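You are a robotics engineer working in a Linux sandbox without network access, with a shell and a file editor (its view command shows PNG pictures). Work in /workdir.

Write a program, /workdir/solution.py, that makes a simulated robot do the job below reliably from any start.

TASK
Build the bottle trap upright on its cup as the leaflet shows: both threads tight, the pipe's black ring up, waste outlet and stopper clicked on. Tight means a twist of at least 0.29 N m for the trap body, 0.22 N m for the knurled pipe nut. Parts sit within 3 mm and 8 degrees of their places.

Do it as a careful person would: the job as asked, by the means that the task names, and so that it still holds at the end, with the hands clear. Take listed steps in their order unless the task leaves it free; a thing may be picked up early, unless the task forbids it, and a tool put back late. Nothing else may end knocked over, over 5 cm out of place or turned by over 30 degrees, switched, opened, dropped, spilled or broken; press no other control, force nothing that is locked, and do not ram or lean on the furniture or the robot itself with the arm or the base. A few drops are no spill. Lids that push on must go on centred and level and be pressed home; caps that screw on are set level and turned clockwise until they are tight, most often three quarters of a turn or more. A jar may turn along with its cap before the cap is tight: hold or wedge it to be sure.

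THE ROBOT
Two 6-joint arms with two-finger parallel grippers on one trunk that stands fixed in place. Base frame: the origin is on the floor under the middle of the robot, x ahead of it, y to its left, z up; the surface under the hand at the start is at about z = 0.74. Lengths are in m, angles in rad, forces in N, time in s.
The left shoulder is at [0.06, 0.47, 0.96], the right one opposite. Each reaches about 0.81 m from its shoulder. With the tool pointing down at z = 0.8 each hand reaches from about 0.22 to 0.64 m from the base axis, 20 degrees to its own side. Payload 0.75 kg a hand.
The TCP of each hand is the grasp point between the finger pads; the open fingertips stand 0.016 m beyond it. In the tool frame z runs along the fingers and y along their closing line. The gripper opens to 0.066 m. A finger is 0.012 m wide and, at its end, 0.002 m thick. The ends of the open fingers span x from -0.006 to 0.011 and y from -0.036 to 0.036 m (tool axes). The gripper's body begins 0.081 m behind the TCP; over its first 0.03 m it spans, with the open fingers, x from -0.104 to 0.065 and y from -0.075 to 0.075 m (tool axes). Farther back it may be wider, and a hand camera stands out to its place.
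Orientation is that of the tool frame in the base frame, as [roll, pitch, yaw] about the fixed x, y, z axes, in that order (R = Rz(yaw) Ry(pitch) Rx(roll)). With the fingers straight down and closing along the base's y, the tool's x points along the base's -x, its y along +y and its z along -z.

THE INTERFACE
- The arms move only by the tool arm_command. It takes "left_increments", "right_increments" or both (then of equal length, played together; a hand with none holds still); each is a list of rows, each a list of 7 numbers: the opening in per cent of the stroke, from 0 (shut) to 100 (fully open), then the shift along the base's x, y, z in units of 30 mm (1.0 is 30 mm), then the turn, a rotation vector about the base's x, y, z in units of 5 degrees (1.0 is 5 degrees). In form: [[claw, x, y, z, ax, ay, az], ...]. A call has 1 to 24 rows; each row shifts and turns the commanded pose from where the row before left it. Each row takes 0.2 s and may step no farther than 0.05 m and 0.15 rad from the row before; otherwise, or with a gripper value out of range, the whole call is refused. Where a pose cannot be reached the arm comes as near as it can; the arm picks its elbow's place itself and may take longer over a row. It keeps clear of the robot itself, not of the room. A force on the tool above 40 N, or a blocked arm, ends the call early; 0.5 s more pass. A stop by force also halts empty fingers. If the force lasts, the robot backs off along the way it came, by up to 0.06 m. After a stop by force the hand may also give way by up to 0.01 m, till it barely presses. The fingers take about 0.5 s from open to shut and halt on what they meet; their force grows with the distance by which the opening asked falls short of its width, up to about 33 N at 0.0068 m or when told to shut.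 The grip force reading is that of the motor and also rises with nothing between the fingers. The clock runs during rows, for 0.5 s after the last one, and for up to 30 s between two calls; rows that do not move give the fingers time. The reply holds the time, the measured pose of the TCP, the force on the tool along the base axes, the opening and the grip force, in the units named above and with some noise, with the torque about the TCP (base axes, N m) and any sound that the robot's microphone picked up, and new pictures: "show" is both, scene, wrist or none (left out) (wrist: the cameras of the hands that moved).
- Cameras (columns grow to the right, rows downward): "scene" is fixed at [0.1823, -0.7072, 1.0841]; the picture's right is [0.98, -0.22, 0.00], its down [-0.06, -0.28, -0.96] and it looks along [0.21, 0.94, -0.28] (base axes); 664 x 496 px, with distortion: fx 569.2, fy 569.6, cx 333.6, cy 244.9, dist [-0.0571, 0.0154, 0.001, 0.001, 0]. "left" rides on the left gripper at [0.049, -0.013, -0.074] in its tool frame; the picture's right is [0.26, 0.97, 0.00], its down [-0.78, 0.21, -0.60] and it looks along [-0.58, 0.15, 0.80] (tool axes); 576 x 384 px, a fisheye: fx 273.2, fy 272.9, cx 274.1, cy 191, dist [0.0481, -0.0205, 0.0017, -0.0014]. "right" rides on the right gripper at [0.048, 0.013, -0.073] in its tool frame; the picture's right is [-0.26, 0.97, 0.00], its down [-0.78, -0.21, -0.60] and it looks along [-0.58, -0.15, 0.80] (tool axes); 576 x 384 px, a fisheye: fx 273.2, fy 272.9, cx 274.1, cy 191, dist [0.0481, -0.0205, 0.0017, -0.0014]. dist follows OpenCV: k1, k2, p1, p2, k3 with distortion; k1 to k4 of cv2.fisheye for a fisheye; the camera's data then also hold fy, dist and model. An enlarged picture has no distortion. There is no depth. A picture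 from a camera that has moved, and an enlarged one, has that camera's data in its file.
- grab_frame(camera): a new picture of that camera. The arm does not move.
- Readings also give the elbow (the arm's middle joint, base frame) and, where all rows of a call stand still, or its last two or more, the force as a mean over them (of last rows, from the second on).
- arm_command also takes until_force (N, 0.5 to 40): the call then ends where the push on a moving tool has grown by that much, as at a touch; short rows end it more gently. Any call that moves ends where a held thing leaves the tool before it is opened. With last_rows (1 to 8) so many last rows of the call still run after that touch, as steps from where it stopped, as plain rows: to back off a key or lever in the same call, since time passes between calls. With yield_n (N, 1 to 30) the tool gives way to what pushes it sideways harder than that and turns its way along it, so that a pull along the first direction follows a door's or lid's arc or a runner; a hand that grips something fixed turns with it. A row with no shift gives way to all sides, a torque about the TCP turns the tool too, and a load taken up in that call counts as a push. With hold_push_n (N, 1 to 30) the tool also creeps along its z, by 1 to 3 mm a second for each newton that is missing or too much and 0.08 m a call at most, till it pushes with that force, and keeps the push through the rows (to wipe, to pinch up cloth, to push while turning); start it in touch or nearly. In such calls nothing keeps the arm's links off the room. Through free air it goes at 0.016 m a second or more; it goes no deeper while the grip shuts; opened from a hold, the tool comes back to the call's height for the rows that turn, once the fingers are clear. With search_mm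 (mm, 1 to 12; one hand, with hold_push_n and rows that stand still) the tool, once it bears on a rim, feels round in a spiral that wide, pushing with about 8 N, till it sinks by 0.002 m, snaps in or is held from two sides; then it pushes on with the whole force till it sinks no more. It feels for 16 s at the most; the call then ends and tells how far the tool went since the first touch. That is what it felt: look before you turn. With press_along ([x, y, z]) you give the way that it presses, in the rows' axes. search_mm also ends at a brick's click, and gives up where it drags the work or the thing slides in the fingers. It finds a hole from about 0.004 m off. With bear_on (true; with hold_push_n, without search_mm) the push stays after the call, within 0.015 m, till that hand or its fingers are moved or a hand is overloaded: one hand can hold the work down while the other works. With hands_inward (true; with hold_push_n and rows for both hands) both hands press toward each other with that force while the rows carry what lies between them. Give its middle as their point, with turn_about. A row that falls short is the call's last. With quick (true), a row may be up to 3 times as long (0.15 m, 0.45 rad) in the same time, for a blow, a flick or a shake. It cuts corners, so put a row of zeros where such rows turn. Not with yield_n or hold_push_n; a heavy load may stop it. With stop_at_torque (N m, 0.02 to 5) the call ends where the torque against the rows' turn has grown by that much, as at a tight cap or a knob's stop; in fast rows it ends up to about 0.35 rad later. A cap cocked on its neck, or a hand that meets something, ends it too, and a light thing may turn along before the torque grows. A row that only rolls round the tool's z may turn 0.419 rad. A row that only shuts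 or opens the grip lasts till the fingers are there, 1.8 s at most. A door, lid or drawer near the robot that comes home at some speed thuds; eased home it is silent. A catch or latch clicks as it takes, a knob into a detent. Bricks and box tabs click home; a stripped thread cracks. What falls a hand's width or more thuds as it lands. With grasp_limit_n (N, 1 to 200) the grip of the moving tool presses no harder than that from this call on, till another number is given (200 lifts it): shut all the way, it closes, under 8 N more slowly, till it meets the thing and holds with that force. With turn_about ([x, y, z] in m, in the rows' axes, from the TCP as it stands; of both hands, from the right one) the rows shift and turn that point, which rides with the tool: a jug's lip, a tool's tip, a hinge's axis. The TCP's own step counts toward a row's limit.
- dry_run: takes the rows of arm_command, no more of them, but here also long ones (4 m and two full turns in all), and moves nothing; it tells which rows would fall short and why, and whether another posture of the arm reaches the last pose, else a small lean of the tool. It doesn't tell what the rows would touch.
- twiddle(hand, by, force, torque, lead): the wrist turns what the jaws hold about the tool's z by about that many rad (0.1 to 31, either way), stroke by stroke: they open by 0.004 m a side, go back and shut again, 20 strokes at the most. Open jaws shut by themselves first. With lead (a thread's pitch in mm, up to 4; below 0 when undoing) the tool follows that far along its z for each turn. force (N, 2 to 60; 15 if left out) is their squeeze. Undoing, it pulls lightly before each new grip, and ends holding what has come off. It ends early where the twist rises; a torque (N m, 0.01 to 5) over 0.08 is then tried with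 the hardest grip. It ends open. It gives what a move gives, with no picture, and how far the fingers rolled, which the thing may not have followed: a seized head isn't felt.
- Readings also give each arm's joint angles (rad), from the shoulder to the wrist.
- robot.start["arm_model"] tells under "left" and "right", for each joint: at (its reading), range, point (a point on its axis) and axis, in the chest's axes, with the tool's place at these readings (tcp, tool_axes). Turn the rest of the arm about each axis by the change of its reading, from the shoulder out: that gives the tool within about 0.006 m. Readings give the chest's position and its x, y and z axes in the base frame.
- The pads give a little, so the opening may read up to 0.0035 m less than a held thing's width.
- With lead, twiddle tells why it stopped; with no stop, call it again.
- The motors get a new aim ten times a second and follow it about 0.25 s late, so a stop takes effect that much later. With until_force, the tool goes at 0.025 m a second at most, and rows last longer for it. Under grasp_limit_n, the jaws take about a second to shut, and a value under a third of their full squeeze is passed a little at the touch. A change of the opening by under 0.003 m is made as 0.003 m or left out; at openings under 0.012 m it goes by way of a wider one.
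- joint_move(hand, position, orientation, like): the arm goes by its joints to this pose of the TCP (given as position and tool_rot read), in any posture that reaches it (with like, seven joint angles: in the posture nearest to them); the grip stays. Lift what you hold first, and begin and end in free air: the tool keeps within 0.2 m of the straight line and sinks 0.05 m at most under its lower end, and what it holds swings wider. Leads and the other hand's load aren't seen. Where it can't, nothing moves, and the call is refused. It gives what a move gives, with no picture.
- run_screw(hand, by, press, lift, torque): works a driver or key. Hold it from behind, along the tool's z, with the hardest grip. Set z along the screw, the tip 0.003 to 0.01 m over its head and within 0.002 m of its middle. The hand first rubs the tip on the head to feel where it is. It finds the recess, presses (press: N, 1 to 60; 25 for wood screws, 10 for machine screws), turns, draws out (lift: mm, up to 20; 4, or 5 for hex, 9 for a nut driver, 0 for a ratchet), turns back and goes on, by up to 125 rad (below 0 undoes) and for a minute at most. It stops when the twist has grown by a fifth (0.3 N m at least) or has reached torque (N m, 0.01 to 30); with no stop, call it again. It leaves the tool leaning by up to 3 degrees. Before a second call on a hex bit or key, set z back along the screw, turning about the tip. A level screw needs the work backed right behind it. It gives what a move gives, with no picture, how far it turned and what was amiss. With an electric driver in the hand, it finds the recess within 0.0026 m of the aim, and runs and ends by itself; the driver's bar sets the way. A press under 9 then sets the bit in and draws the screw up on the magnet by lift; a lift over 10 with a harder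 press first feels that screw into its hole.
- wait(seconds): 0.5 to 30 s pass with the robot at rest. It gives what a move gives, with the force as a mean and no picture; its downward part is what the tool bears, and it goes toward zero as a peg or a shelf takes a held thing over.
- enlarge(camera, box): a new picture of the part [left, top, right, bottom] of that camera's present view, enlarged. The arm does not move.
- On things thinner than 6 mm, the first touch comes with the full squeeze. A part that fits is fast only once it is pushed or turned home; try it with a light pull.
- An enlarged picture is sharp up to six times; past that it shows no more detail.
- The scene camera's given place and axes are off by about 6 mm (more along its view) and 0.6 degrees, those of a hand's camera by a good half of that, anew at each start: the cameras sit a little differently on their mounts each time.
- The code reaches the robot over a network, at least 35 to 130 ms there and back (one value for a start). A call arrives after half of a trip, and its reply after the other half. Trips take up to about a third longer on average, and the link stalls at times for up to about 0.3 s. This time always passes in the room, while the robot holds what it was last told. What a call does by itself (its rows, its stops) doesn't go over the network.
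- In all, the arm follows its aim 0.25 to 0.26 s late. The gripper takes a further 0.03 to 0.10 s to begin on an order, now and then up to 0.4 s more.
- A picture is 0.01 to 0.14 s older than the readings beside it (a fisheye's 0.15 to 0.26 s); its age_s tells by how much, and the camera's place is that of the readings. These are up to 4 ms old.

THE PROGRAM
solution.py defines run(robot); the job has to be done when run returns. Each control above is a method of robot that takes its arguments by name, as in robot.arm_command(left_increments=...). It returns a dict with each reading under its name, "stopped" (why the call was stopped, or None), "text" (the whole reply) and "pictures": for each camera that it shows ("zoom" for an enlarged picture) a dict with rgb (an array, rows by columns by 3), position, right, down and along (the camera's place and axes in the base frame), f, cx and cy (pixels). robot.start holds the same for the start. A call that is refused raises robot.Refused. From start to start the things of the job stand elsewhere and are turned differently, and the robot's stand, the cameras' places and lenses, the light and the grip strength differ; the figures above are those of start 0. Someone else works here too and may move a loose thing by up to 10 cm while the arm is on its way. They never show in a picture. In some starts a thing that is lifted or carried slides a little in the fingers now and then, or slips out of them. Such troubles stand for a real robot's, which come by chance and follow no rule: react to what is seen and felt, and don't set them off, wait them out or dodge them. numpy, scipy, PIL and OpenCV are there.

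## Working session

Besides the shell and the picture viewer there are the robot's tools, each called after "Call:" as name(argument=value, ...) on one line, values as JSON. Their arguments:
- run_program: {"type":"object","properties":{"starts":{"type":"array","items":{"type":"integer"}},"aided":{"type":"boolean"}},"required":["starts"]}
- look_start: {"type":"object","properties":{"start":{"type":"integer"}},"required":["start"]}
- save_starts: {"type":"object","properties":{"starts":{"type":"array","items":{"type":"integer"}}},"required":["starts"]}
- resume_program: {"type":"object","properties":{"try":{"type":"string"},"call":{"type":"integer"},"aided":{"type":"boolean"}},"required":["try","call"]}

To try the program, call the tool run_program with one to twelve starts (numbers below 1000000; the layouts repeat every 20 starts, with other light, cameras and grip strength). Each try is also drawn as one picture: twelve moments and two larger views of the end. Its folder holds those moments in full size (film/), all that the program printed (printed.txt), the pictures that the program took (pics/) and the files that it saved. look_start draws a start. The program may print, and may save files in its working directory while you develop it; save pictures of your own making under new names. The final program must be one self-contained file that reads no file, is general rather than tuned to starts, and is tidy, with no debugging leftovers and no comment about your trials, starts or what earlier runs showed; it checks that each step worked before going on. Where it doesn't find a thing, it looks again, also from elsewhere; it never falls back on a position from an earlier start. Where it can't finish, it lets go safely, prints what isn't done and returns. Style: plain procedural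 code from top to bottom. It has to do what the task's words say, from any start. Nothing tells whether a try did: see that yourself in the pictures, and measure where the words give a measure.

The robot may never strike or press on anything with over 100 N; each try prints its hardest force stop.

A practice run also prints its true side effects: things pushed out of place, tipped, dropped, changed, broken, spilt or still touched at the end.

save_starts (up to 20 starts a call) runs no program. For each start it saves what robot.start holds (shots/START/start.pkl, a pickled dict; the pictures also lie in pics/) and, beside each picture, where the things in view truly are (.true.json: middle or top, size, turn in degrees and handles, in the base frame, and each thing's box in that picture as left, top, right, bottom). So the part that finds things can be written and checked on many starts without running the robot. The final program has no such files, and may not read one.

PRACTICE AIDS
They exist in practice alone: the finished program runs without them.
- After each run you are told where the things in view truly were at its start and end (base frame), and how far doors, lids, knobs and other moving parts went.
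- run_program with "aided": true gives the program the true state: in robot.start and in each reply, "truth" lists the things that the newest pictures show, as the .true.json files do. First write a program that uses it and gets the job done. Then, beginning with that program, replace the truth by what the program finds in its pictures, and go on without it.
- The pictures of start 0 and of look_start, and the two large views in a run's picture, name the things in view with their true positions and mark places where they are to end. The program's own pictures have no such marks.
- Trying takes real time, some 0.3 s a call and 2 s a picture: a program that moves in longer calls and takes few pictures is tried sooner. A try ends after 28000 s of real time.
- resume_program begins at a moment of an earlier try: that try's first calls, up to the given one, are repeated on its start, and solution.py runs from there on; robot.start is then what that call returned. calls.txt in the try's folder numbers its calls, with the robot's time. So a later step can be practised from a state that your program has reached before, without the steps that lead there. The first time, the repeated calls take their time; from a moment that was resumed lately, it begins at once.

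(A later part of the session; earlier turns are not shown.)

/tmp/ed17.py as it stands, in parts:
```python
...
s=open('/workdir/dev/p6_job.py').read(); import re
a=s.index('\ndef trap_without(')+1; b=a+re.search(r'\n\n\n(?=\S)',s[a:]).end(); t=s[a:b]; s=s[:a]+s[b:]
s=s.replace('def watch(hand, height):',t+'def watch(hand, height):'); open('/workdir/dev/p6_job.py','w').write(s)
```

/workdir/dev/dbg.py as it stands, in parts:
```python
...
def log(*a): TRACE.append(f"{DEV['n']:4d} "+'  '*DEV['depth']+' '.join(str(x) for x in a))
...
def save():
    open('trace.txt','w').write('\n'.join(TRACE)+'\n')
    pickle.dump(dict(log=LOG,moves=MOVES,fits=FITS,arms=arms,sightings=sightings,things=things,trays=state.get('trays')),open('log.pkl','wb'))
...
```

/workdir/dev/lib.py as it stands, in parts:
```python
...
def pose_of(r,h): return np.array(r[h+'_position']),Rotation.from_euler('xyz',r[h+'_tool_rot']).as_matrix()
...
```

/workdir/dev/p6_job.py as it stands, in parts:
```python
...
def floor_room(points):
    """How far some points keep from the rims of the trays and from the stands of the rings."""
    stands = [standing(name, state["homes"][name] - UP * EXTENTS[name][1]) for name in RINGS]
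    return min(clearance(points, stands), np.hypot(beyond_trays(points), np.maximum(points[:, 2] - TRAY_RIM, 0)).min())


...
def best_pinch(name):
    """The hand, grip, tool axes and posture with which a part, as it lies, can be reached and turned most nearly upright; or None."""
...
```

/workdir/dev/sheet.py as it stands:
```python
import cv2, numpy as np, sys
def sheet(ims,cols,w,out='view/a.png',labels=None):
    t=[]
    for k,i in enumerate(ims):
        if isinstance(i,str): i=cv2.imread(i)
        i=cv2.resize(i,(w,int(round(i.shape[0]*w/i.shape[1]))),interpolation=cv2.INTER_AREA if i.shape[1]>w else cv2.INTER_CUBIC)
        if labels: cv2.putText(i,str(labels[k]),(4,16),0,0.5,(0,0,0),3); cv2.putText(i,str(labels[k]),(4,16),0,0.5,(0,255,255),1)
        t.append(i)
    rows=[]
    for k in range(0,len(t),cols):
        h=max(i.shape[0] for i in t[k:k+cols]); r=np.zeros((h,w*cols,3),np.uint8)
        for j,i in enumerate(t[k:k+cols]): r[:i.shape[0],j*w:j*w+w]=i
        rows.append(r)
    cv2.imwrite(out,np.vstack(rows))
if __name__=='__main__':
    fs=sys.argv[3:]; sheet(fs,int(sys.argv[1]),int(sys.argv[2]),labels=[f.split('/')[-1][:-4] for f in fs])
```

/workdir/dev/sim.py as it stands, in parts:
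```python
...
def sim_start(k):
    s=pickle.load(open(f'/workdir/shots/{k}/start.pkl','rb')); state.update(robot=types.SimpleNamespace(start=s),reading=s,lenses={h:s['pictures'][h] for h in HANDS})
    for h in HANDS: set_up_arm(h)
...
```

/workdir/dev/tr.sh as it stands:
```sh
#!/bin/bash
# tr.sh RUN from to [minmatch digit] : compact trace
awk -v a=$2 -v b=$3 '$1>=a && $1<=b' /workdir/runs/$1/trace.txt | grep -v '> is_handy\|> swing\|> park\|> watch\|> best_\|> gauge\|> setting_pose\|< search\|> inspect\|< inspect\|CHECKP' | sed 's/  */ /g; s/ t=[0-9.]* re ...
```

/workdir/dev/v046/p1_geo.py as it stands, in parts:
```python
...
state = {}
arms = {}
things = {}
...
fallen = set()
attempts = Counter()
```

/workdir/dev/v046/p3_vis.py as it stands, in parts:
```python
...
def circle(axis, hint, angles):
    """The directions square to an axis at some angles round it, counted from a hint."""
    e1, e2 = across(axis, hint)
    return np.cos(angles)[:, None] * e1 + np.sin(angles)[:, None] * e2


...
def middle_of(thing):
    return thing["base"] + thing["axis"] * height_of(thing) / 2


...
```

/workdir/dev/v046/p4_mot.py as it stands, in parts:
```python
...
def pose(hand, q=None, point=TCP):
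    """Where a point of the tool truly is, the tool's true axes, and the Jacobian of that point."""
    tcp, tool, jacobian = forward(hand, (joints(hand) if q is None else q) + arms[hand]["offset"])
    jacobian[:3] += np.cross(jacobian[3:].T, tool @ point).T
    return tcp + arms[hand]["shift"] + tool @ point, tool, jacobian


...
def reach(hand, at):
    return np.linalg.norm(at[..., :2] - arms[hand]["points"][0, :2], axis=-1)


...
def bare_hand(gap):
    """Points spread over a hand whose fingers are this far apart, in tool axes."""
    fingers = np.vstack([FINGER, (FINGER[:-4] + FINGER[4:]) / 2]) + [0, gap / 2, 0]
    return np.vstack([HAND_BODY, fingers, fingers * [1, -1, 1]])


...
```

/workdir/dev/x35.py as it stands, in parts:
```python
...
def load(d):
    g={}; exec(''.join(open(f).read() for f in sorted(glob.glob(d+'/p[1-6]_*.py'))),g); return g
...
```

```bash
cd /workdir && python3 - <<'E'
import pickle,numpy as np
d=pickle.load(open('runs/047_start7/log.pkl','rb'))
print(d['trays'])
print({k:(v['base'],v['parts']) for k,v in d['things'].items()})
E
W=175 dev/tr.sh 047_start7 94 139 | cut -c1-175 | grep -v "^ *[0-9]* *left ->\|right ->" | head -70
```

```text
[(array([0.4280959, 0.4479191, 0.751    ]), array([[-0.99964644,  0.02658952,  0.        ],
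       [-0.02658952, -0.99964644,  0.        ]])), (array([ 0.41530402, -0.00755542,  0.751     ]), array([[ 0.98472654,  0.17410814,  0.        ],
       [-0.17410814,  0.98472654,  0.        ]]))]
{'washer': (array([0.40081726, 0.49026099, 0.75193689]), {'washer': 0.0}), 'sieve': (array([0.41781695, 0.0397824 , 0.7448579 ]), {'sieve': 0.0}), 'nut': (array([0.33433685, 0.02402107, 0.74498984]), {'nut': 0.0}), 'outlet': (array([ 0.47272263, -0.03674428,  0.74419377]), {'outlet': 0.0}), 'pipe': (array([0.50232502, 0.05774786, 0.7450686 ]), {'pipe': 0.0}), 'stopper': (array([ 0.37902344, -0.05462459,  0.7447632 ]), {'stopper': 0.0}), 'cup': (array([0.32204834, 0.14487339, 0.74028884]), {'cup': 0.0, 'seal': 0.0446})}
 94 fit cup+seal base [322 152.2 740.7] moved [-1.8 -3.5 0.7] axis [0.2 0.3] m 0.73 [cup [322 155 740] yaw -114.0 tilt 0]
 94 < seated True
 94 < add True
 94 > add(body)
 94 > shift_trap(body)
 94 < is_handy True
 94 > choose_site(body)
 94 < is_handy True
 94 < choose_site [322.1 152.3 740 ]
 94 < shift_trap True
 94 > take(body)
 94 < is_handy True
 94 < best_angle 0.0000
 94 > approach(body, {}, 0.0000, 0.0000)
 97 fit body base [508.2 472.8 744.5] moved [-1.9 2.6 -0.9] axis [-0.1 -0.2] m 0.73 sp -93/-91.0 [body [507.2 469.5 745 ] yaw -91.0 tilt 0]
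 99 fit body base [508.1 472.4 744.6] moved [0.2 -0.2 -0.1] axis [0 -0.2] m 0.72 sp -91/-91.0 [body [507.2 469.5 745 ] yaw -91.0 tilt 0]
 101 < approach True
 102 grip 0.0 left tcp=[507.8 471.9 825 ] lag=[-1 20 7 1 -3 1] F=[0.2, -0.3, -0.3] M=[0.04, -0.08, 0.02] gap=0.0389 grip=28.0
 103 fit body base [508.6 472 744.4] moved [0.5 -0.3 -0.2] axis [-0.1 -0 ] m 0.72 sp -93/-91.0 [body [507.2 469.5 745 ] yaw -91.0 tilt 0]
 105 fit body base [509 472.4 769.8] moved [0.1 0.2 -0.1] axis [-0.2 -0.2] m 0.72 sp -92/-91.0 [body [507.2 469.5 770 ] yaw -91.0 tilt 0]
 105 > find_trap(right, 0.0600, body)
 106 fit cup+seal base [323.7 155.7 740.4] moved [1.6 3 -0.2] axis [0.1 0.2] m 0.78 [cup [322 155 740] yaw -114.0 tilt 0]
 106 DROP body [327.6 163.2 820.3] [4.8 8.2 80 ]
 109 grip 0.066 left tcp=[325.4 163.7 900.6] lag=[0 19 7 4 2 -2] F=[-3.5, 1.1, -1.3] M=[-0.12, -0.07, -0.02] gap=0.0659 grip=0.1
 110 EXC RuntimeError('dropped by the harness') 
 110 > recover()
 111 grip 0.066 left tcp=[325.6 163.7 901.1] lag=[0 18 8 4 -4 -2] F=[0.9, -0.6, -1.0] M=[-0.07, -0.09, 0.03] gap=0.0659 grip=0.1
 111 > withdraw(left)
 113 grip 0.066 right tcp=[252 -12 849.8] lag=[-2 21 2 13 -0 -18] F=[0.5, 1.6, 0.1] M=[0.07, -0.06, 0.01] gap=0.0661 grip=0.0
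 113 > withdraw(right)
 114 > add(body)
 114 > find_trap(right, 0.0600, body)
 116 fit cup+seal base [322 144.9 740.4] moved [-0.7 -10.1 0.1] axis [-0 -0] m 0.86 [cup [322 145 740] yaw -113.0 tilt 0]
 116 > seated(body)
 119 fit body base [319.8 153.9 786.4] moved [-2.3 9 -9.4] axis [0.1 -0.4] m 0.39 sp 21/-165.0 [body [269 219.5 725 ] yaw -165.0 tilt 93]
 119 fit cup+seal base [323.3 141.9 740.5] moved [1.3 -3 0.2] axis [0.4 0.1] m 0.54 [cup [322 145 740] yaw -113.0 tilt 0]
 120 fit body base [320.4 139.7 787.8] moved [-1.7 -5.2 -8 ] axis [-1.8 -1.1] m 0.39 sp 149/-165.0 [body [269 219.5 725 ] yaw -165.0 tilt 93]
 120 fit cup+seal base [325.5 150.7 739.9] moved [3.5 5.8 -0.4] axis [0 0.2] m 0.88 [cup [322 145 740] yaw -113.0 tilt 0]
 120 < gauge (None, None)
 121 fit body base [326.7 145.3 800.6] moved [4.6 0.4 0.3] axis [0.4 -0.4] m 0.39 sp -126/-165.0 [body [269 219.5 725 ] yaw -165.0 tilt 93]
 121 fit cup+seal base [321.6 143.5 740.9] moved [-0.4 -1.4 0.7] axis [-0.5 0.5] m 0.75 [cup [322 145 740] yaw -113.0 tilt 0]
 122 fit body base [321.6 143.3 789.8] moved [-0.5 -1.6 -10.5] axis [-0.1 -0.7] m 0.37 sp 2/-165.0 [body [269 219.5 725 ] yaw -165.0 tilt 93]
 122 fit cup+seal base [322.3 144.4 740.1] moved [0.2 -0.4 -0.2] axis [-0.2 -0.3] m 0.81 [cup [322 145 740] yaw -113.0 tilt 0]
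 122 < gauge (None, None)
 122 > find_askew(left, body)
 123 fit cup+seal base [321.6 143.4 740.5] moved [-0.4 -1.5 0.2] axis [0.1 0.2] m 0.75 [cup [322 145 740] yaw -113.0 tilt 0]
 123 > find_again(left, {body})
 125 > search(left, {}, body, {}, [322 144.9])
 126 fit body base [254.1 235.5 750.1] moved [-2 0.6 7.1] axis [0 1.8] m 0.26 [body [269 219.5 725 ] yaw -165.0 tilt 93]
 126 fit body base [271 307.4 763.4] moved [-2 0.7 -7.4] axis T91/-112 m 0.26 [body [269 219.5 725 ] yaw -165.0 tilt 93]
 126 fit body base [159.6 201.6 757.9] moved [1 -2.6 -13 ] axis T91/10 m 0.37 sp -82/-165.0 [body [269 219.5 725 ] yaw -165.0 tilt 93]
 126 fit body base [242.2 212.1 771.5] moved [2.1 1.2 0.6] axis T91/-180 m 0.43 sp -89/-165.0 [body [269 219.5 725 ] yaw -165.0 tilt 93]
 126 fit body base [248.3 234.6 812.3] moved [2 -2.7 -7.2] axis T152/37 m 0.32 [body [269 219.5 725 ] yaw -165.0 tilt 93]
 126 fit body base [256.2 235.2 832.9] moved [0.4 4.9 13.4] axis T153/-138 m 0.36 [body [269 219.5 725 ] yaw -165.0 tilt 93]
 126 fit body base [212.9 239.3 806.6] moved [2.3 -3.2 -12.9] axis T152/-49 m 0.38 [body [269 219.5 725 ] yaw -165.0 tilt 93]
 126 fit body base [235.6 227 824.5] moved [-0.5 6.1 5.3] axis T178/-54 m 0.32 [body [269 219.5 725 ] yaw -165.0 tilt 93]
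 126 fit body base [206 233.2 821.7] moved [-0.6 2.6 1.1] axis T155/-33 m 0.39 [body [269 219.5 725 ] yaw -165.0 tilt 93]
 126 fit body base [242.1 235.5 797.3] moved [3.5 0.2 -1 ] axis T121/-147 m 0.36 [body [269 219.5 725 ] yaw -165.0 tilt 93]
 126 fit body base [242 244.8 826.9] moved [-2.2 5.9 6.4] axis T159/41 m 0.32 [body [269 219.5 725 ] yaw -165.0 tilt 93]
 126 fit body base [229.6 240.9 791 ] moved [4.1 -4.4 -7.3] axis T120/-28 m 0.34 sp -152/-165.0 [body [269 219.5 725 ] yaw -165.0 tilt 93]
 126 fit body base [242.9 238.3 827.2] moved [-4.8 4.6 11.1] axis T145/49 m 0.29 [body [269 219.5 725 ] yaw -165.0 tilt 93]
 126 fit body base [191.6 216.9 811 ] moved [-0.4 -1.9 -5.2] axis T143/-11 m 0.36 [body [269 219.5 725 ] yaw -165.0 tilt 93]
 126 fit body base [235.6 286.6 797.2] moved [3.7 -2.8 -11.4] axis T132/-58 m 0.37 sp -165/-165.0 [body [269 219.5 725 ] yaw -165.0 tilt 93]
 126 fit body base [238.2 288.4 817.6] moved [-3.6 5 19.3] axis T122/-99 m 0.35 [body [269 219.5 725 ] yaw -165.0 tilt 93]
 126 fit body base [190.8 199.1 762 ] moved [2 -2.4 -4.4] axis T59/52 m 0.30 [body [269 219.5 725 ] yaw -165.0 tilt 93]
 126 fit body base [247 248.5 808.2] moved [1.2 0.1 -0.3] axis T133/63 m 0.25 [body [269 219.5 725 ] yaw -165.0 tilt 93]
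 126 fit body base [266.1 309.4 779.6] moved [-6.9 2.9 5 ] axis T97/-109 m 0.24 [body [269 219.5 725 ] yaw -165.0 tilt 93]
 126 fit body base [231.2 219.6 796.9] moved [3.5 -1.2 -11.6] axis T129/-0 m 0.33 sp -165/-165.0 [body [269 219.5 725 ] yaw -165.0 tilt 93]
 126 fit body base [205.8 233.5 822.2] moved [-0.2 0.3 0.5] axis T155/-33 m 0.39 [body [269 219.5 725 ] yaw -165.0 tilt 93]
 126 fit body base [215.7 236.7 788.3] moved [2.8 -2.6 -18.2] axis T152/-50 m 0.39 [body [269 219.5 725 ] yaw -165.0 tilt 93]
```

View /workdir/runs/047_start7/film/11_387s.png

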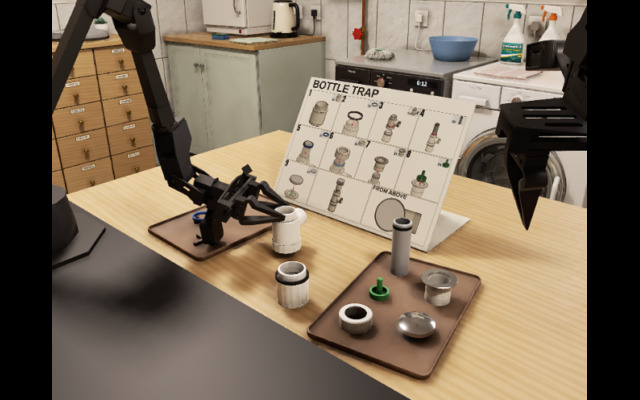

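```bash
cd /workdir && cat dev/lib.py | head -60; cat dev/sim.py | head -60
```

```text
# dev loader: exec this to get the program's functions plus helpers
import sys,pickle,json,os,glob; sys.path.insert(0,'/workdir/dev')
from sheet import sheet
from param_shapes import SYM,TRUE,FIXED
NAME={v:k for k,v in TRUE.items()}
for f in ('p1_geo','p2_shapes','p3_vis'):
    if os.path.exists(f'/workdir/dev/{f}.py'): exec(open(f'/workdir/dev/{f}.py').read())
np.set_printoptions(precision=2, suppress=True, linewidth=220)
def nominal(h):
    s=-1 if h=='left' else 1
    return np.array([48.4,12.8*s,-74.1])/1e3,nearest_rotation(np.array([[-0.2555*s,0.9667,0],[-0.776,-0.2055*s,-0.596],[-0.5765,-0.1525*s,0.803]]).T)
def overlay(view,things,sc=1,crop=None):
    im=cv2.resize(view['rgb'][...,::-1].copy(),None,fx=sc,fy=sc,interpolation=cv2.INTER_CUBIC); allp=[]
    for k,t in enumerate(things):
        pts,_=outline(view,t,0.0015,[o for o in things if o is not t]); px=(project(view,pts)+0.5)*sc-0.5; allp.append(px)
        for u,v in px: cv2.circle(im,(int(u*16),int(v*16)),14,[(0,0,255),(0,200,0),(255,0,255)][k%3],-1,cv2.LINE_AA,4)
    if crop and len(px:=np.vstack(allp)):
        c=(px.min(0)+px.max(0))/2; r=int((px.max(0)-px.min(0)).max()/2+12*sc); im=cv2.getRectSubPix(im,(2*r,2*r),(float(c[0]),float(c[1])))
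    return im
def pose_of(r,h): return np.array(r[h+'_position']),Rotation.from_euler('xyz',r[h+'_tool_rot']).as_matrix()
def hand_view(pic,r,h,eye):
    p,R=pose_of(r,h); g=r[h+'_finger_gap']
    return make_view(pic,p+R@eye,R@nominal(h)[1],[(p+R[:,1]*s*g/2,R*[1,s,1]) for s in (-1,1)])
# offline kinematics: exec after lib.py
import types
for f in ('p4_mot','p5_see'): exec(open(f'/workdir/dev/{f}.py').read())
def sim_start(k):
    s=pickle.load(open(f'/workdir/shots/{k}/start.pkl','rb')); state.update(robot=types.SimpleNamespace(start=s),reading=s,lenses={h:s['pictures'][h] for h in HANDS})
    for h in HANDS: set_up_arm(h)
def layout(k):
    S=pickle.load(open(glob.glob(f'/workdir/runs/02[56]_start{k}/survey.pkl')[0],'rb'))[-1]['truth']; out={}
    for n in TRUE:
        if TRUE[n] not in S: continue
        t=S[TRUE[n]]; y=np.radians(t['yaw']); s=np.array([np.cos(y),np.sin(y),0]); out[n]=dict(parts={n:0.},base=np.array([*t['centre'][:2],t['foot_top_z'][0]])-s*0.0135*(n=='body'),axis=UP,spout=s)
    return out,S
```

```bash
cd /workdir && cat > dev/x40.py <<'E'
exec(open('/workdir/dev/lib.py').read()); exec(open('/workdir/dev/sim.py').read()); exec(open('/workdir/dev/p6_job.py').read())
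d=pickle.load(open('runs/047_start7/log.pkl','rb')); ck=pickle.load(open(sorted(glob.glob('runs/047_start7/ck*'))[-1],'rb'))
arms.update(d['arms']); state.update(ck['state']); things.update(d['things'])
L={l['n']:l for l in d['log']}
for n in (142,147,151):
    state['reading']=L[n]['r']
    at,tool,_=pose('left'); pts=at+bare_hand(0.04)@tool.T
    k=np.argsort(pts[:,2])[:4]
    print(n,at*1e3,'\n',tool,'\n',pts[k]*1e3,bare_hand(0.04)[k]*1e3,'floor',floor_room(pts), state['homes']['seal'],state['homes']['washer'])
E
python3 dev/x40.py; python3 - <<'E'
import json,glob
t=json.load(open(glob.glob('/workdir/shots/7/pics/*left*.true.json')[0]))
print(json.dumps(t)[:3000])
E
```

```text
142 [414.29 264.83 833.94] 
 [[ 0.17 -0.88  0.45]
 [-0.26 -0.48 -0.84]
 [ 0.95  0.02 -0.31]] 
 [[373.77 387.59 765.17]
 [351.86 375.56 765.7 ]
 [329.95 363.54 766.24]
 [364.73 404.34 771.31]] [[-104.  -25. -100.]
 [-104.    0. -100.]
 [-104.   25. -100.]
 [-104.  -25. -120.]] floor 0.014856471088164746 [0.35 0.41 0.75] [0.4  0.49 0.75]
147 [418.49 267.11 828.04] 
 [[ 0.14 -0.87  0.47]
 [-0.25 -0.49 -0.83]
 [ 0.96 -0.   -0.28]] 
 [[334.78 363.83 756.78]
 [356.51 376.18 756.78]
 [378.25 388.53 756.79]
 [325.3  380.5  762.47]] [[-104.   25. -100.]
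 [-104.    0. -100.]
 [-104.  -25. -100.]
 [-104.   25. -120.]] floor 0.009471152342919835 [0.35 0.41 0.75] [0.4  0.49 0.75]
151 [418.23 266.77 826.66] 
 [[ 0.15 -0.87  0.47]
 [-0.25 -0.49 -0.83]
 [ 0.96  0.   -0.29]] 
 [[377.54 388.61 756.38]
 [355.81 376.26 756.45]
 [334.07 363.92 756.51]
 [368.11 405.25 762.23]] [[-104.  -25. -100.]
 [-104.    0. -100.]
 [-104.   25. -100.]
 [-104.  -25. -120.]] floor 0.00922947999603762 [0.35 0.41 0.75] [0.4  0.49 0.75]
{"time_s": 0.0, "things": [{"name": "trap cup", "centre": [0.458, 0.254, 0.77], "size": [0.053, 0.053, 0.06], "yaw": -92.0, "tilt": 0, "foot_top_z": [0.74, 0.8], "box": [173, 45, 223, 94]}, {"name": "cup seal", "centre": [0.346, 0.41, 0.755], "size": [0.053, 0.053, 0.005], "yaw": -91.0, "tilt": 0, "foot_top_z": [0.753, 0.758], "box": [316, -10, 363, 35]}, {"name": "inlet pipe", "centre": [0.5, 0.055, 0.795], "size": [0.031, 0.031, 0.1], "yaw": -80.0, "tilt": 0, "foot_top_z": [0.745, 0.845], "box": [27, 66, 89, 116]}, {"name": "pipe washer", "centre": [0.398, 0.488, 0.756], "size": [0.039, 0.039, 0.006], "yaw": -91.0, "tilt": 0, "foot_top_z": [0.753, 0.759], "box": [364, 52, 396, 84]}, {"name": "hair sieve", "centre": [0.416, 0.04, 0.762], "size": [0.031, 0.031, 0.034], "yaw": -80.0, "tilt": 0, "foot_top_z": [0.745, 0.779], "box": [50, 9, 83, 43]}, {"name": "trap body", "centre": [0.507, 0.456, 0.783], "size": [0.083, 0.054, 0.076], "yaw": -91.0, "tilt": 0, "foot_top_z": [0.745, 0.821], "box": [305, 113, 369, 167]}, {"name": "knurled pipe nut", "centre": [0.333, 0.025, 0.755], "size": [0.049, 0.049, 0.02], "yaw": -80.0, "tilt": 0, "foot_top_z": [0.745, 0.765], "box": [33, -60, 96, 2]}, {"name": "waste outlet", "centre": [0.471, -0.037, 0.765], "size": [0.056, 0.056, 0.04], "yaw": -80.0, "tilt": 0, "foot_top_z": [0.745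, 0.785], "box": [2, 34, 52, 91]}, {"name": "mushroom stopper", "centre": [0.377, -0.054, 0.755], "size": [0.054, 0.054, 0.019], "yaw": -80.0, "tilt": 0, "foot_top_z": [0.745, 0.764], "box": [0, -26, 50, 34]}, {"name": "brown waste tray", "centre": [0.418, -0.001, 0.745], "size": [0.19, 0.28, 0.011], "yaw": -80.0, "tilt": 0, "foot_top_z": [0.74, 0.751], "box": [-42, -106, 169, 139]}, {"name": "brown trap tray", "centre": [0.431, 0.448, 0.746], "size": [0.19, 0.28, 0.013], "yaw": -91.0, "tilt": 0, "foot_top_z": [0.74, 0.753], "box": [255, -39, 454, 173]}, {"name": "bottle trap leaflet", "centre": [0.688, 0.265, 0.873], "size": [0.42, 0.193, 0.265], "yaw": -90.0, "tilt": 0, "foot_top_z": [0.74, 1.005], "box": [41, 122, 324, 366]}]}
```

```bash
cd /workdir && ls runs/047_start7/pics | tail -5; ls runs/047_start7/pics | grep -c scene; ls start0/pics; python3 - <<'E'
from PIL import Image
im=Image.open('/workdir/runs/047_start7/film.png'); print(im.size)
im=Image.open('/workdir/runs/047_start7/film/11_387s.png'); im.crop((140,130,320,270)).resize((1080,840),Image.LANCZOS).point(lambda v:int(255*(v/255)**0.5)).save('/workdir/view/a.png')
E
```

```text
197_zoom.png
200_zoom.json
200_zoom.png
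204_zoom.json
204_zoom.png
2
000_left.json
000_left.png
000_right.json
000_right.png
000_scene.json
000_scene.png
(1280, 1000)
```

View /workdir/view/a.png

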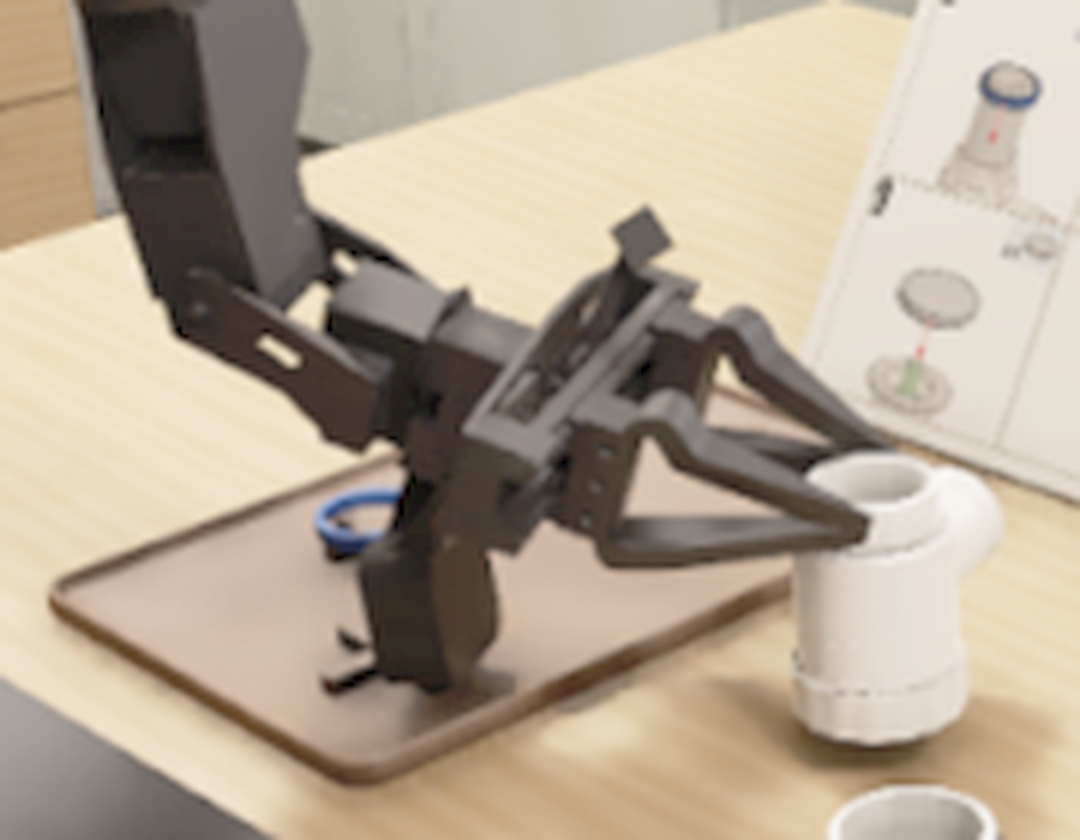

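```bash
cd /workdir && sed -n 1,70p dev/p3_vis.py && cat > dev/x41.py <<'E'
exec(open('/workdir/dev/lib.py').read()); exec(open('/workdir/dev/sim.py').read())
ims=[]
for k in (0,3,8,11):
    sim_start(k); s=state['reading']; pic=s['pictures']['scene']
    p,R=pose_of(s,'right'); C=np.array(pic['position']); A=np.array([pic['right'],pic['down'],pic['along']])
    def pr(P):
        uv,_=cv2.projectPoints(((P-C)@A.T).reshape(-1,1,3),np.zeros(3),np.zeros(3),np.array([[pic['f'],0,pic['cx']],[0,pic['fy'],pic['cy']],[0,0,1]]),np.array(pic['dist'],float)); return uv[:,0]
    im=cv2.resize((255*(pic['rgb'][...,::-1]/255.)**0.5).astype(np.uint8),None,fx=3,fy=3,interpolation=cv2.INTER_CUBIC)
    uv=(pr(p+bare_hand(0.066)@R.T)+0.5)*3
    for u,v in uv: cv2.circle(im,(int(u),int(v)),3,(0,0,255),-1)
    c=(pr(p[None])[0]*3).astype(int); print(c, p)
    im=cv2.copyMakeBorder(im,700,700,700,700,0); ims.append(im[c[1]+700-520:c[1]+700+80,c[0]+700-300:c[0]+700+450])
cv2.imwrite('view/a.png',np.vstack([np.hstack(ims[:2]),np.hstack(ims[2:])]))
E
python3 dev/x41.py
```

```text
# Corners of a finger in tool axes, y counted from its side of the gap.
FINGER_CUTS = ((16, (-1.5, 8.3), (0, 1.9)), (-14, (-12, 14.4), (2.9, 15)), (-45, (-23, 28), (5.9, 29)), (-85, (-25, 25), (9, 30)))
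FINGER = np.array([[x, y, z] for z, xs, ys in FINGER_CUTS for x in xs for y in ys]) / 1000
FINGER_FACES = np.unique(ConvexHull(FINGER).equations.round(6), axis=0)
FINGER_EDGES = ((3, 7), (2, 0), (0, 4))


# Geometry


def unit(vector):
    return np.asarray(vector, float) / np.linalg.norm(vector)


def heading(angle):
    return np.array([math.cos(angle), math.sin(angle), 0.0])


def turn(vector):
    return Rotation.from_rotvec(vector).as_matrix()


def turn_between(a, b):
    return Rotation.from_matrix(b @ a.T).as_rotvec()


def nearest_rotation(matrix):
    u, _, vt = np.linalg.svd(matrix)
    return u @ vt


def across(axis, hint):
    first = hint - axis * (hint @ axis)
    first = unit(first if np.linalg.norm(first) > 1e-9 else np.cross(axis, [0.6, 0.8, 0.0]))
    return first, np.cross(axis, first)


def circle(axis, hint, angles):
    """The directions square to an axis at some angles round it, counted from a hint."""
    e1, e2 = across(axis, hint)
    return np.cos(angles)[:, None] * e1 + np.sin(angles)[:, None] * e2


# Fitting outlines to pictures


def project(view, points):
    """The pixels at which some points show in a view."""
    local = (np.asarray(points) - view["at"]) @ view["axes"]
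    x, y, z = local[..., 0], local[..., 1], local[..., 2]
    if view.get("model") == "fisheye":
        radius = np.hypot(x, y) + 1e-12
        angle = np.arctan2(radius, z)
        k, a2 = view["dist"], angle * angle
        scale = angle * (1 + a2 * (k[0] + a2 * (k[1] + a2 * (k[2] + a2 * k[3])))) / radius
    else:
        scale = 1 / np.maximum(z, 1e-4)
    return np.stack([view["cx"] + view["f"] * scale * x, view["cy"] + view.get("fy", view["f"]) * scale * y], -1)


def make_view(picture, at, axes, fingers=()):
    smooth = cv2.GaussianBlur(np.sqrt(picture["rgb"].astype(np.float32) + 8) * 16, (0, 0), 0.9)
    return {**picture, "at": at, "axes": axes, "fingers": fingers, "smooth": smooth}


def inside(view, pixels, margin=4):
    height, width = view["rgb"].shape[:2]
    return (pixels[..., 0] > margin) & (pixels[..., 0] < width - margin) & (pixels[..., 1] > margin) & (pixels[..., 1] < height - margin)

[1042  339] [ 0.32 -0.15  1.05]
[1111  280] [ 0.32 -0.15  1.07]
[1322  563] [ 0.33 -0.12  1.  ]
[1190  561] [ 0.28 -0.06  1.05]
```

View /workdir/view/a.png

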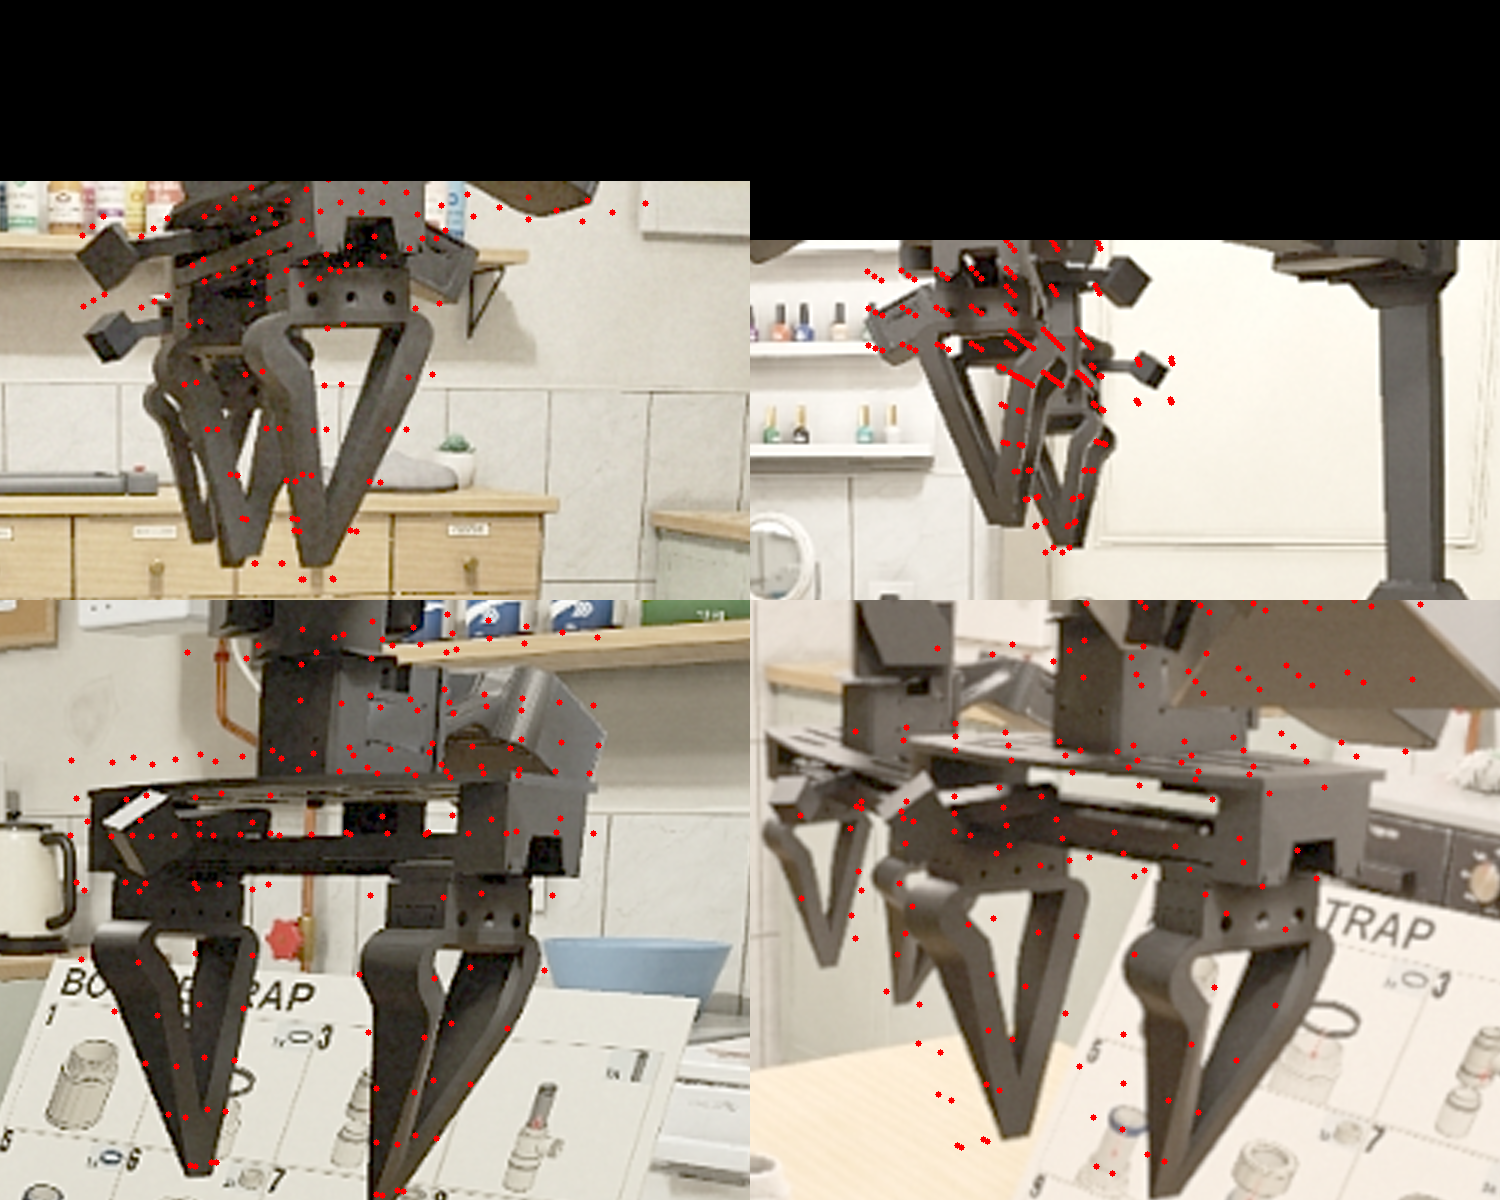

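```bash
cd /workdir && for s in 0 9 12 17; do echo "== $s"; cat runs/047_start$s/printed.txt | head -3; grep -n "DROP\|EXC\|STOP\|> pinch\|> set_down\|< setting_pose\|> put_down\|< search True" runs/047_start$s/trace.txt | cut -d: -f2- | sed 's/  */ /g' | cut -c1-120 | uniq | tail -32; done
```

```text
== 0
['body', 'pipe', 'outlet', 'stopper']
Stopped because the left arm cannot reach its goal. Not done: put on the stopper, click the stopper home.
real 6908
 690 EXC RuntimeError('dropped by the harness') 
 742 < search True
 750 EXC RuntimeError('the left hand is blocked') 
 761 EXC RuntimeError('the left hand is blocked') 
 768 EXC RuntimeError('the left hand is blocked') 
 775 EXC RuntimeError('the left hand is blocked') 
 785 EXC RuntimeError('the left hand is blocked') 
 800 > put_down(left, [458.7 86.7 740. ]) t=2076.7 real=3501
 809 > pinch(stopper) t=2092.4 real=3552
 892 < search True
 892 > pinch(stopper) t=2589.7 real=4396
 921 < search True
 921 > pinch(stopper) t=2774.2 real=4651
 928 < search True
 928 > pinch(stopper) t=2815.6 real=4701
 961 < search True
 961 > pinch(stopper) t=3018.8 real=5026
1123 < search True
1123 > pinch(stopper) t=4147.4 real=6870
1123 EXC RuntimeError('the stopper lies where no hand can take it') 
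1126 EXC RuntimeError('the left arm cannot reach its goal') 
1128 EXC RuntimeError('the left arm cannot reach its goal') 
1130 EXC RuntimeError('the left arm cannot reach its goal') 
1132 EXC RuntimeError('the left arm cannot reach its goal') 
1134 EXC RuntimeError('the left arm cannot reach its goal') 
1136 EXC RuntimeError('the left arm cannot reach its goal') 
1138 EXC RuntimeError('the left arm cannot reach its goal') 
1140 EXC RuntimeError('the left arm cannot reach its goal') 
1142 EXC RuntimeError('the left arm cannot reach its goal') 
1144 EXC RuntimeError('the left arm cannot reach its goal') 
1146 EXC RuntimeError('the left arm cannot reach its goal') 
1146 EXC LookupError(RuntimeError('the left arm cannot reach its goal')) 
== 9
['body', 'pipe', 'nut', 'stopper']
Stopped because the pipe lies where no hand can take it. Not done: put in the pipe, put on the washer, put on the nut, screw the nut tight, put on the outlet, click the outlet home, put in the sieve, put on the stopper, click the stopper home.
real 1643
 118 < search True
 118 > pinch(body) t=193.3 real=585
 128 > set_down(left) t=265.4 real=629
 128 < setting_pose ([390. 210. 740.], array, array)
 141 < search True
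 267 DROP pipe [338.8 60.2 886.1] [ 14.5 -11.6 146.2]
 270 EXC RuntimeError('dropped by the harness') 
 278 < search True
 288 > put_down(left, [320.3 123.9 740. ]) t=670.0 real=1334
 297 > pinch(pipe) t=682.9 real=1352
 307 < search True
 307 > pinch(pipe) t=702.7 real=1497
 307 EXC RuntimeError('the pipe lies where no hand can take it') 
 319 > put_down(left, [322.6 73.1 740. ]) t=783.6 real=1545
 328 > pinch(pipe) t=796.4 real=1565
 328 EXC RuntimeError('the pipe lies where no hand can take it') 
 331 > pinch(pipe) t=804.7 real=1574
 331 EXC RuntimeError('the pipe lies where no hand can take it') 
 334 > pinch(pipe) t=812.2 real=1582
 334 EXC RuntimeError('the pipe lies where no hand can take it') 
 337 > pinch(pipe) t=819.8 real=1592
 337 EXC RuntimeError('the pipe lies where no hand can take it') 
 339 > pinch(pipe) t=825.7 real=1602
 339 EXC RuntimeError('the pipe lies where no hand can take it') 
 341 > pinch(pipe) t=831.5 real=1612
 341 EXC RuntimeError('the pipe lies where no hand can take it') 
 343 > pinch(pipe) t=837.3 real=1622
 343 EXC RuntimeError('the pipe lies where no hand can take it') 
 345 > pinch(pipe) t=843.0 real=1631
 345 EXC RuntimeError('the pipe lies where no hand can take it') 
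 347 > pinch(pipe) t=848.8 real=1638
 347 EXC RuntimeError('the pipe lies where no hand can take it') 
== 12
['body', 'pipe', 'outlet', 'stopper']
Stopped because the outlet lies where no hand can take it. Not done: put on the outlet, click the outlet home, put in the sieve, put on the stopper, click the stopper home.
real 2280
 120 < setting_pose ([390. 210. 740.], array, array)
 132 < search True
 254 > put_down(left, [321.5 73.1 740. ]) t=617.9 real=1202
 273 DROP pipe [326.8 67.8 885.7] [ 5.5 -4.5 146.2]
 276 EXC RuntimeError('dropped by the harness') 
 291 > pinch(pipe) t=673.8 real=1323
 302 > set_down(right) t=722.7 real=1358
 302 < setting_pose ([ 420. -255. 740.], array, array)
 314 < search True
 520 DROP outlet [331.3 61.9 928.8] [ 8. -15.2 189. ]
 524 EXC RuntimeError('dropped by the harness') 
 533 < search True
 533 > pinch(outlet) t=1237.9 real=2230
 533 EXC RuntimeError('the outlet lies where no hand can take it') 
 536 > pinch(outlet) t=1284.8 real=2243
 536 EXC RuntimeError('the outlet lies where no hand can take it') 
 538 > pinch(outlet) t=1289.2 real=2247
 538 EXC RuntimeError('the outlet lies where no hand can take it') 
 540 > pinch(outlet) t=1293.6 real=2250
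 540 EXC RuntimeError('the outlet lies where no hand can take it') 
 542 > pinch(outlet) t=1298.0 real=2254
 542 EXC RuntimeError('the outlet lies where no hand can take it') 
 544 > pinch(outlet) t=1302.4 real=2258
 544 EXC RuntimeError('the outlet lies where no hand can take it') 
 546 > pinch(outlet) t=1306.8 real=2262
 546 EXC RuntimeError('the outlet lies where no hand can take it') 
 548 > pinch(outlet) t=1311.2 real=2266
 548 EXC RuntimeError('the outlet lies where no hand can take it') 
 550 > pinch(outlet) t=1315.6 real=2270
 550 EXC RuntimeError('the outlet lies where no hand can take it') 
 552 > pinch(outlet) t=1320.0 real=2275
 552 EXC RuntimeError('the outlet lies where no hand can take it') 
== 17
['body', 'pipe', 'nut', 'stopper']
Stopped because the stopper could not be stood up. Not done: put on the stopper, click the stopper home.
real 2811
 96 EXC RuntimeError('the left arm was stopped: stopped in row 5 (left hand): the held thing left the tool; the commande
 104 < search True
 104 > pinch(body) t=167.5 real=535
 115 > set_down(left) t=246.0 real=591
 115 < setting_pose ([390. 210. 740.], array, array)
 128 < search True
 254 > put_down(left, [320.2 95.1 740. ]) t=602.1 real=1194
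 274 DROP pipe [329. 92.3 885.5] [ 7.2 -3.7 146.2]
 277 EXC RuntimeError('dropped by the harness') 
 328 DROP nut [321.5 89.5 928.6] [ 0.4 -6.5 189. ]
 331 EXC RuntimeError('dropped by the harness') 
 346 > pinch(nut) t=749.5 real=1483
 357 > set_down(right) t=800.5 real=1524
 357 < setting_pose ([ 375. -195. 740.], array, array)
 368 < search True
 570 DROP stopper [317.2 90.3 965.6] [ 2.6 -10.7 226.1]
 573 EXC RuntimeError('dropped by the harness') 
 593 > pinch(stopper) t=1303.5 real=2307
 600 EXC RuntimeError('the stopper is not between the fingers') 
 603 > pinch(stopper) t=1323.5 real=2332
 613 < search True
 613 > pinch(stopper) t=1345.8 real=2393
 624 < search True
 624 > pinch(stopper) t=1392.6 real=2489
 632 < search True
 632 > pinch(stopper) t=1452.6 real=2586
 641 < search True
 641 > pinch(stopper) t=1516.7 real=2667
 648 < search True
 648 > pinch(stopper) t=1571.7 real=2730
 658 < search True
 658 EXC LookupError('the stopper could not be stood up') 
```

```bash
cd /workdir && cat > dev/x42.py <<'E'
exec(open('/workdir/dev/lib.py').read()); exec(open('/workdir/dev/sim.py').read()); exec(open('/workdir/dev/p6_job.py').read())
def load(run):
    d=pickle.load(open(f'runs/{run}/log.pkl','rb')); ck=pickle.load(open(sorted(glob.glob(f'runs/{run}/ck*'))[-1],'rb'))
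    arms.update(d['arms']); state.update(ck['state']); things.clear(); things.update(d['things']); fallen.clear(); fallen.update(ck['fallen']); attempts.clear()
    state['reading']=[l['r'] for l in d['log'] if 'left_position' in l['r']][-1]
    return d
if __name__=='__main__':
  for run,name in (('047_start9','pipe'),('047_start12','outlet')):
    load(run); print(run)
    for k,t in things.items(): print(' ',k,middle_of(t)*1e3,t['axis'],reach('left',t['base']).round(2),reach('right',t['base']).round(2))
    keep=dict(things)
    for k in keep:
        if k==name: continue
        things.pop(k); w=best_pinch(name); print('  without',k,w and (w[0],w[1]['key'])); things.update(keep)
    things.clear(); things[name]=keep[name]; w=best_pinch(name); print('  alone',w and (w[0],w[1]['key']))
E
python3 dev/x42.py; W=170 dev/tr.sh 047_start17 573 660 0.55 | grep -v "^ *[0-9]* *left ->" | head -70
```

```text
047_start9
  washer [362.39 391.57 756.17] [0. 0. 1.] 0.31 0.91
  sieve [426.12 -66.8  763.05] [0. 0. 1.] 0.65 0.54
  nut [342.15 -54.24 757.27] [0. 0. 1.] 0.6 0.5
  outlet [ 452.88 -157.65  765.07] [0. 0. 1.] 0.74 0.5
  stopper [ 358.56 -143.23  753.73] [0. 0. 1.] 0.68 0.44
  pipe [215.54 -98.57 758.56] [-0.02  0.99  0.17] 0.64 0.36
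  cup [324.22  75.25 802.29] [0. 0. 1.] 0.48 0.61
  without washer None
  without sieve None
  without nut None
  without outlet None
  without stopper None
  without cup None
  alone None
047_start12
  sieve [419.49 -64.78 762.79] [0. 0. 1.] 0.64 0.54
  stopper [ 352.63 -141.36  753.27] [0. 0. 1.] 0.68 0.44
  cup [323.32  77.12 824.31] [0. 0. 1.] 0.47 0.61
  outlet [404.44 -86.09 768.18] [ 0.78 -0.59  0.22] 0.64 0.51
  without sieve ('right', ('outlet', 'right', 0, np.float64(-0.2617993877991494)))
  without stopper None
  without cup None
  alone ('right', ('outlet', 'right', 0, np.float64(-0.2617993877991494)))
 573 EXC RuntimeError('dropped by the harness') 
 573 > recover()
 574 grip 0.066 left tcp=[240.2 207 961.1] lag=[-4 7 11 4 -4 -6] F=[-0.6, -1.0, -0.1] M=[-0.01, 0.01, -0.01] gap=0.0658 grip=0.0
 574 > withdraw(left)
 576 grip 0.066 right tcp=[316.3 85.4 988.2] lag=[2 22 7 -1 10 2] F=[-0.7, -2.6, -1.8] M=[0.12, -0.11, 0.0] gap=0.0658 grip=0.1
 576 > withdraw(right)
 577 right -> [302 54 1028.5] rows 5 err [0.5 0.1 4.4] q [65 16 86 -1 33 -3] F [2.3, 6.9, -0.1]
 577 > add(stopper)
 577 > find_trap(left, 0.2060, stopper)
 579 fit cup+sieve base [314.3 100.8 739.1] moved [-0.3 -0.2 -0.3] axis [0.2 0 ] m 0.78 sp 86/84.0 [cup [316 99 740] yaw -17.0 tilt 0]
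 579 > seated(stopper)
 581 right -> [241.6 -62.7 971.9] rows 9 err [0.3 0.9 1.7] q [66 1 113 -2 34 -3] F [3.1, 4.3, 0.1]
 582 fit cup+sieve base [314.4 101.4 739.2] moved [-0.2 0.6 0 ] axis [-0.1 0.1] m 0.88 [cup [316 99 740] yaw -17.0 tilt 0]
 583 fit cup+sieve base [314.6 102.2 739.7] moved [0 1.4 0.5] axis [-0 -0.1] m 0.83 [cup [316 99 740] yaw -17.0 tilt 0]
 583 < gauge ([-7.7 2.1 207.9], {stopper})
 583 > find_askew(right, stopper)
 584 fit cup+sieve base [315 102.1 739.3] moved [0.4 1.3 0.2] axis [-0.1 0 ] m 0.88 [cup [316 99 740] yaw -17.0 tilt 0]
 584 < seated False
 584 < add False
 584 > add(stopper)
 584 > shift_trap(stopper)
 584 < is_handy True
 584 > choose_site(stopper)
 584 < is_handy True
 584 < choose_site [314.6 100.8 740 ]
 584 < shift_trap True
 584 > take(stopper)
 584 < is_handy True
 584 < best_angle 0.4363
 584 > approach(stopper, {}, 0.4363, 0.0000)
 585 right -> [286.8 59.6 1067.5] rows 10 err [-1.3 0.4 -0.8] q [67 29 51 -1 75 -3] F [-3.2, -6.5, -4.0]
 586 fit stopper base [306.9 96 929.9] moved [0 -6.9 -17.1] axis [-0.6 -0.7] m 0.89 [stopper [374 -77 745] yaw 7.0 tilt 0]
 587 right -> [301.7 77.4 987.4] rows 6 err [2.1 -1.9 -0.3] q [66 33 59 -1 62 -3] F [1.0, 0.5, 1.9]
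 588 fit stopper base [310.4 100.2 921.9] moved [3.7 4.3 -8.1] axis [-0.1 -0 ] m 0.96 [stopper [374 -77 745] yaw 7.0 tilt 0]
 589 right -> [311.6 98.2 941.8] rows 9 err [1.6 -1 -1.6] q [66 40 56 -1 59 -3] F [-3.7, -6.9, -0.8]
 590 right -> [310.4 99.5 944.1] rows 2 err [0.4 0.4 0.7] q [66 40 56 -1 59 -3] F [2.7, 4.4, -0.6]
 590 < approach True
 591 grip 0.0 right tcp=[310.4 99 944.3] lag=[-1 19 11 1 4 -1] F=[0.4, -0.6, -0.2] M=[0.0, -0.02, -0.03] gap=0.0568 grip=33.4
 592 grip 0.066 right tcp=[310.3 99 944.5] lag=[-1 19 11 2 0 -0] F=[-0.9, 0.1, -0.2] M=[0.02, -0.01, 0.0] gap=0.066 grip=0.1
 593 right -> [302.4 80.4 986.5] rows 5 err [0.7 0.7 -3.4] q [66 34 57 -1 63 -3] F [3.3, 8.3, 0.2]
 593 < is_handy False
 593 > pinch(stopper)
 593 < best_pinch (right, {}, array, array)
 595 right -> [267.1 75.8 1011.1] rows 13 err [-0.7 0.3 0.7] q [78 29 64 -29 63 51] F [1.4, 6.4, -0.4]
 596 fit stopper base [301.5 98.8 924.4] moved [-8.9 -1.4 2.5] axis [-1.4 -0.9] m 0.83 [stopper [374 -77 745] yaw 7.0 tilt 0]
 597 right -> [279.9 87.2 975.7] rows 7 err [-1 0.4 -0.3] q [77 34 64 -30 60 52] F [-1.9, -6.8, -0.5]
 598 fit stopper base [303 99 922] moved [1.7 0.4 -2.4] axis [-1.7 -0.8] m 0.78 [stopper [374 -77 745] yaw 7.0 tilt 0]
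 599 right -> [298.4 97 944.7] rows 7 err [-1.3 -0.1 -0.3] q [75 38 62 -30 57 53] F [-0.4, -6.5, -1.0]
 600 TEXT ['heard: thud']
 600 grip 0.0 right tcp=[297.7 98.5 945.9] lag=[2 23 6 5 -2 -1] F=[1.2, 2.7, -0.3] M=[0.08, -0.03, 0.03] gap=0.0 grip=25.9
 600 EXC RuntimeError('the stopper is not between the fingers') 
 600 EXC RuntimeError('the stopper is not between the fingers') 
 600 EXC RuntimeError('the stopper is not between the fingers') 
 600 > recover()
 601 grip 0.066 left tcp=[299.9 299.7 1022.2] lag=[-1 6 12 0 4 -7] F=[-1.3, 1.6, -2.5] M=[-0.1, -0.02, 0.01] gap=0.0658 grip=0.1
 602 grip 0.066 right tcp=[297.7 98.1 945.9] lag=[1 23 8 2 3 1] F=[-0.3, -2.7, -1.2] M=[0.14, 0.01, 0.06] gap=0.0659 grip=0.2
 602 > withdraw(right)
 603 right -> [273.1 83.8 986.9] rows 5 err [0.1 0.2 -0 ] q [77 32 64 -29 60 52] F [1.5, 4.9, -1.2]
 603 > add(stopper)
 603 > shift_trap(stopper)
 603 < is_handy True
 603 > choose_site(stopper)
 603 < is_handy False
 603 < best_pinch (left, {}, array, array)
 603 < choose_site [314.6 100.8 740 ]
 603 < shift_trap True
 603 > take(stopper)
 603 < is_handy False
 603 > pinch(stopper)
 603 < best_pinch (left, {}, array, array)
```

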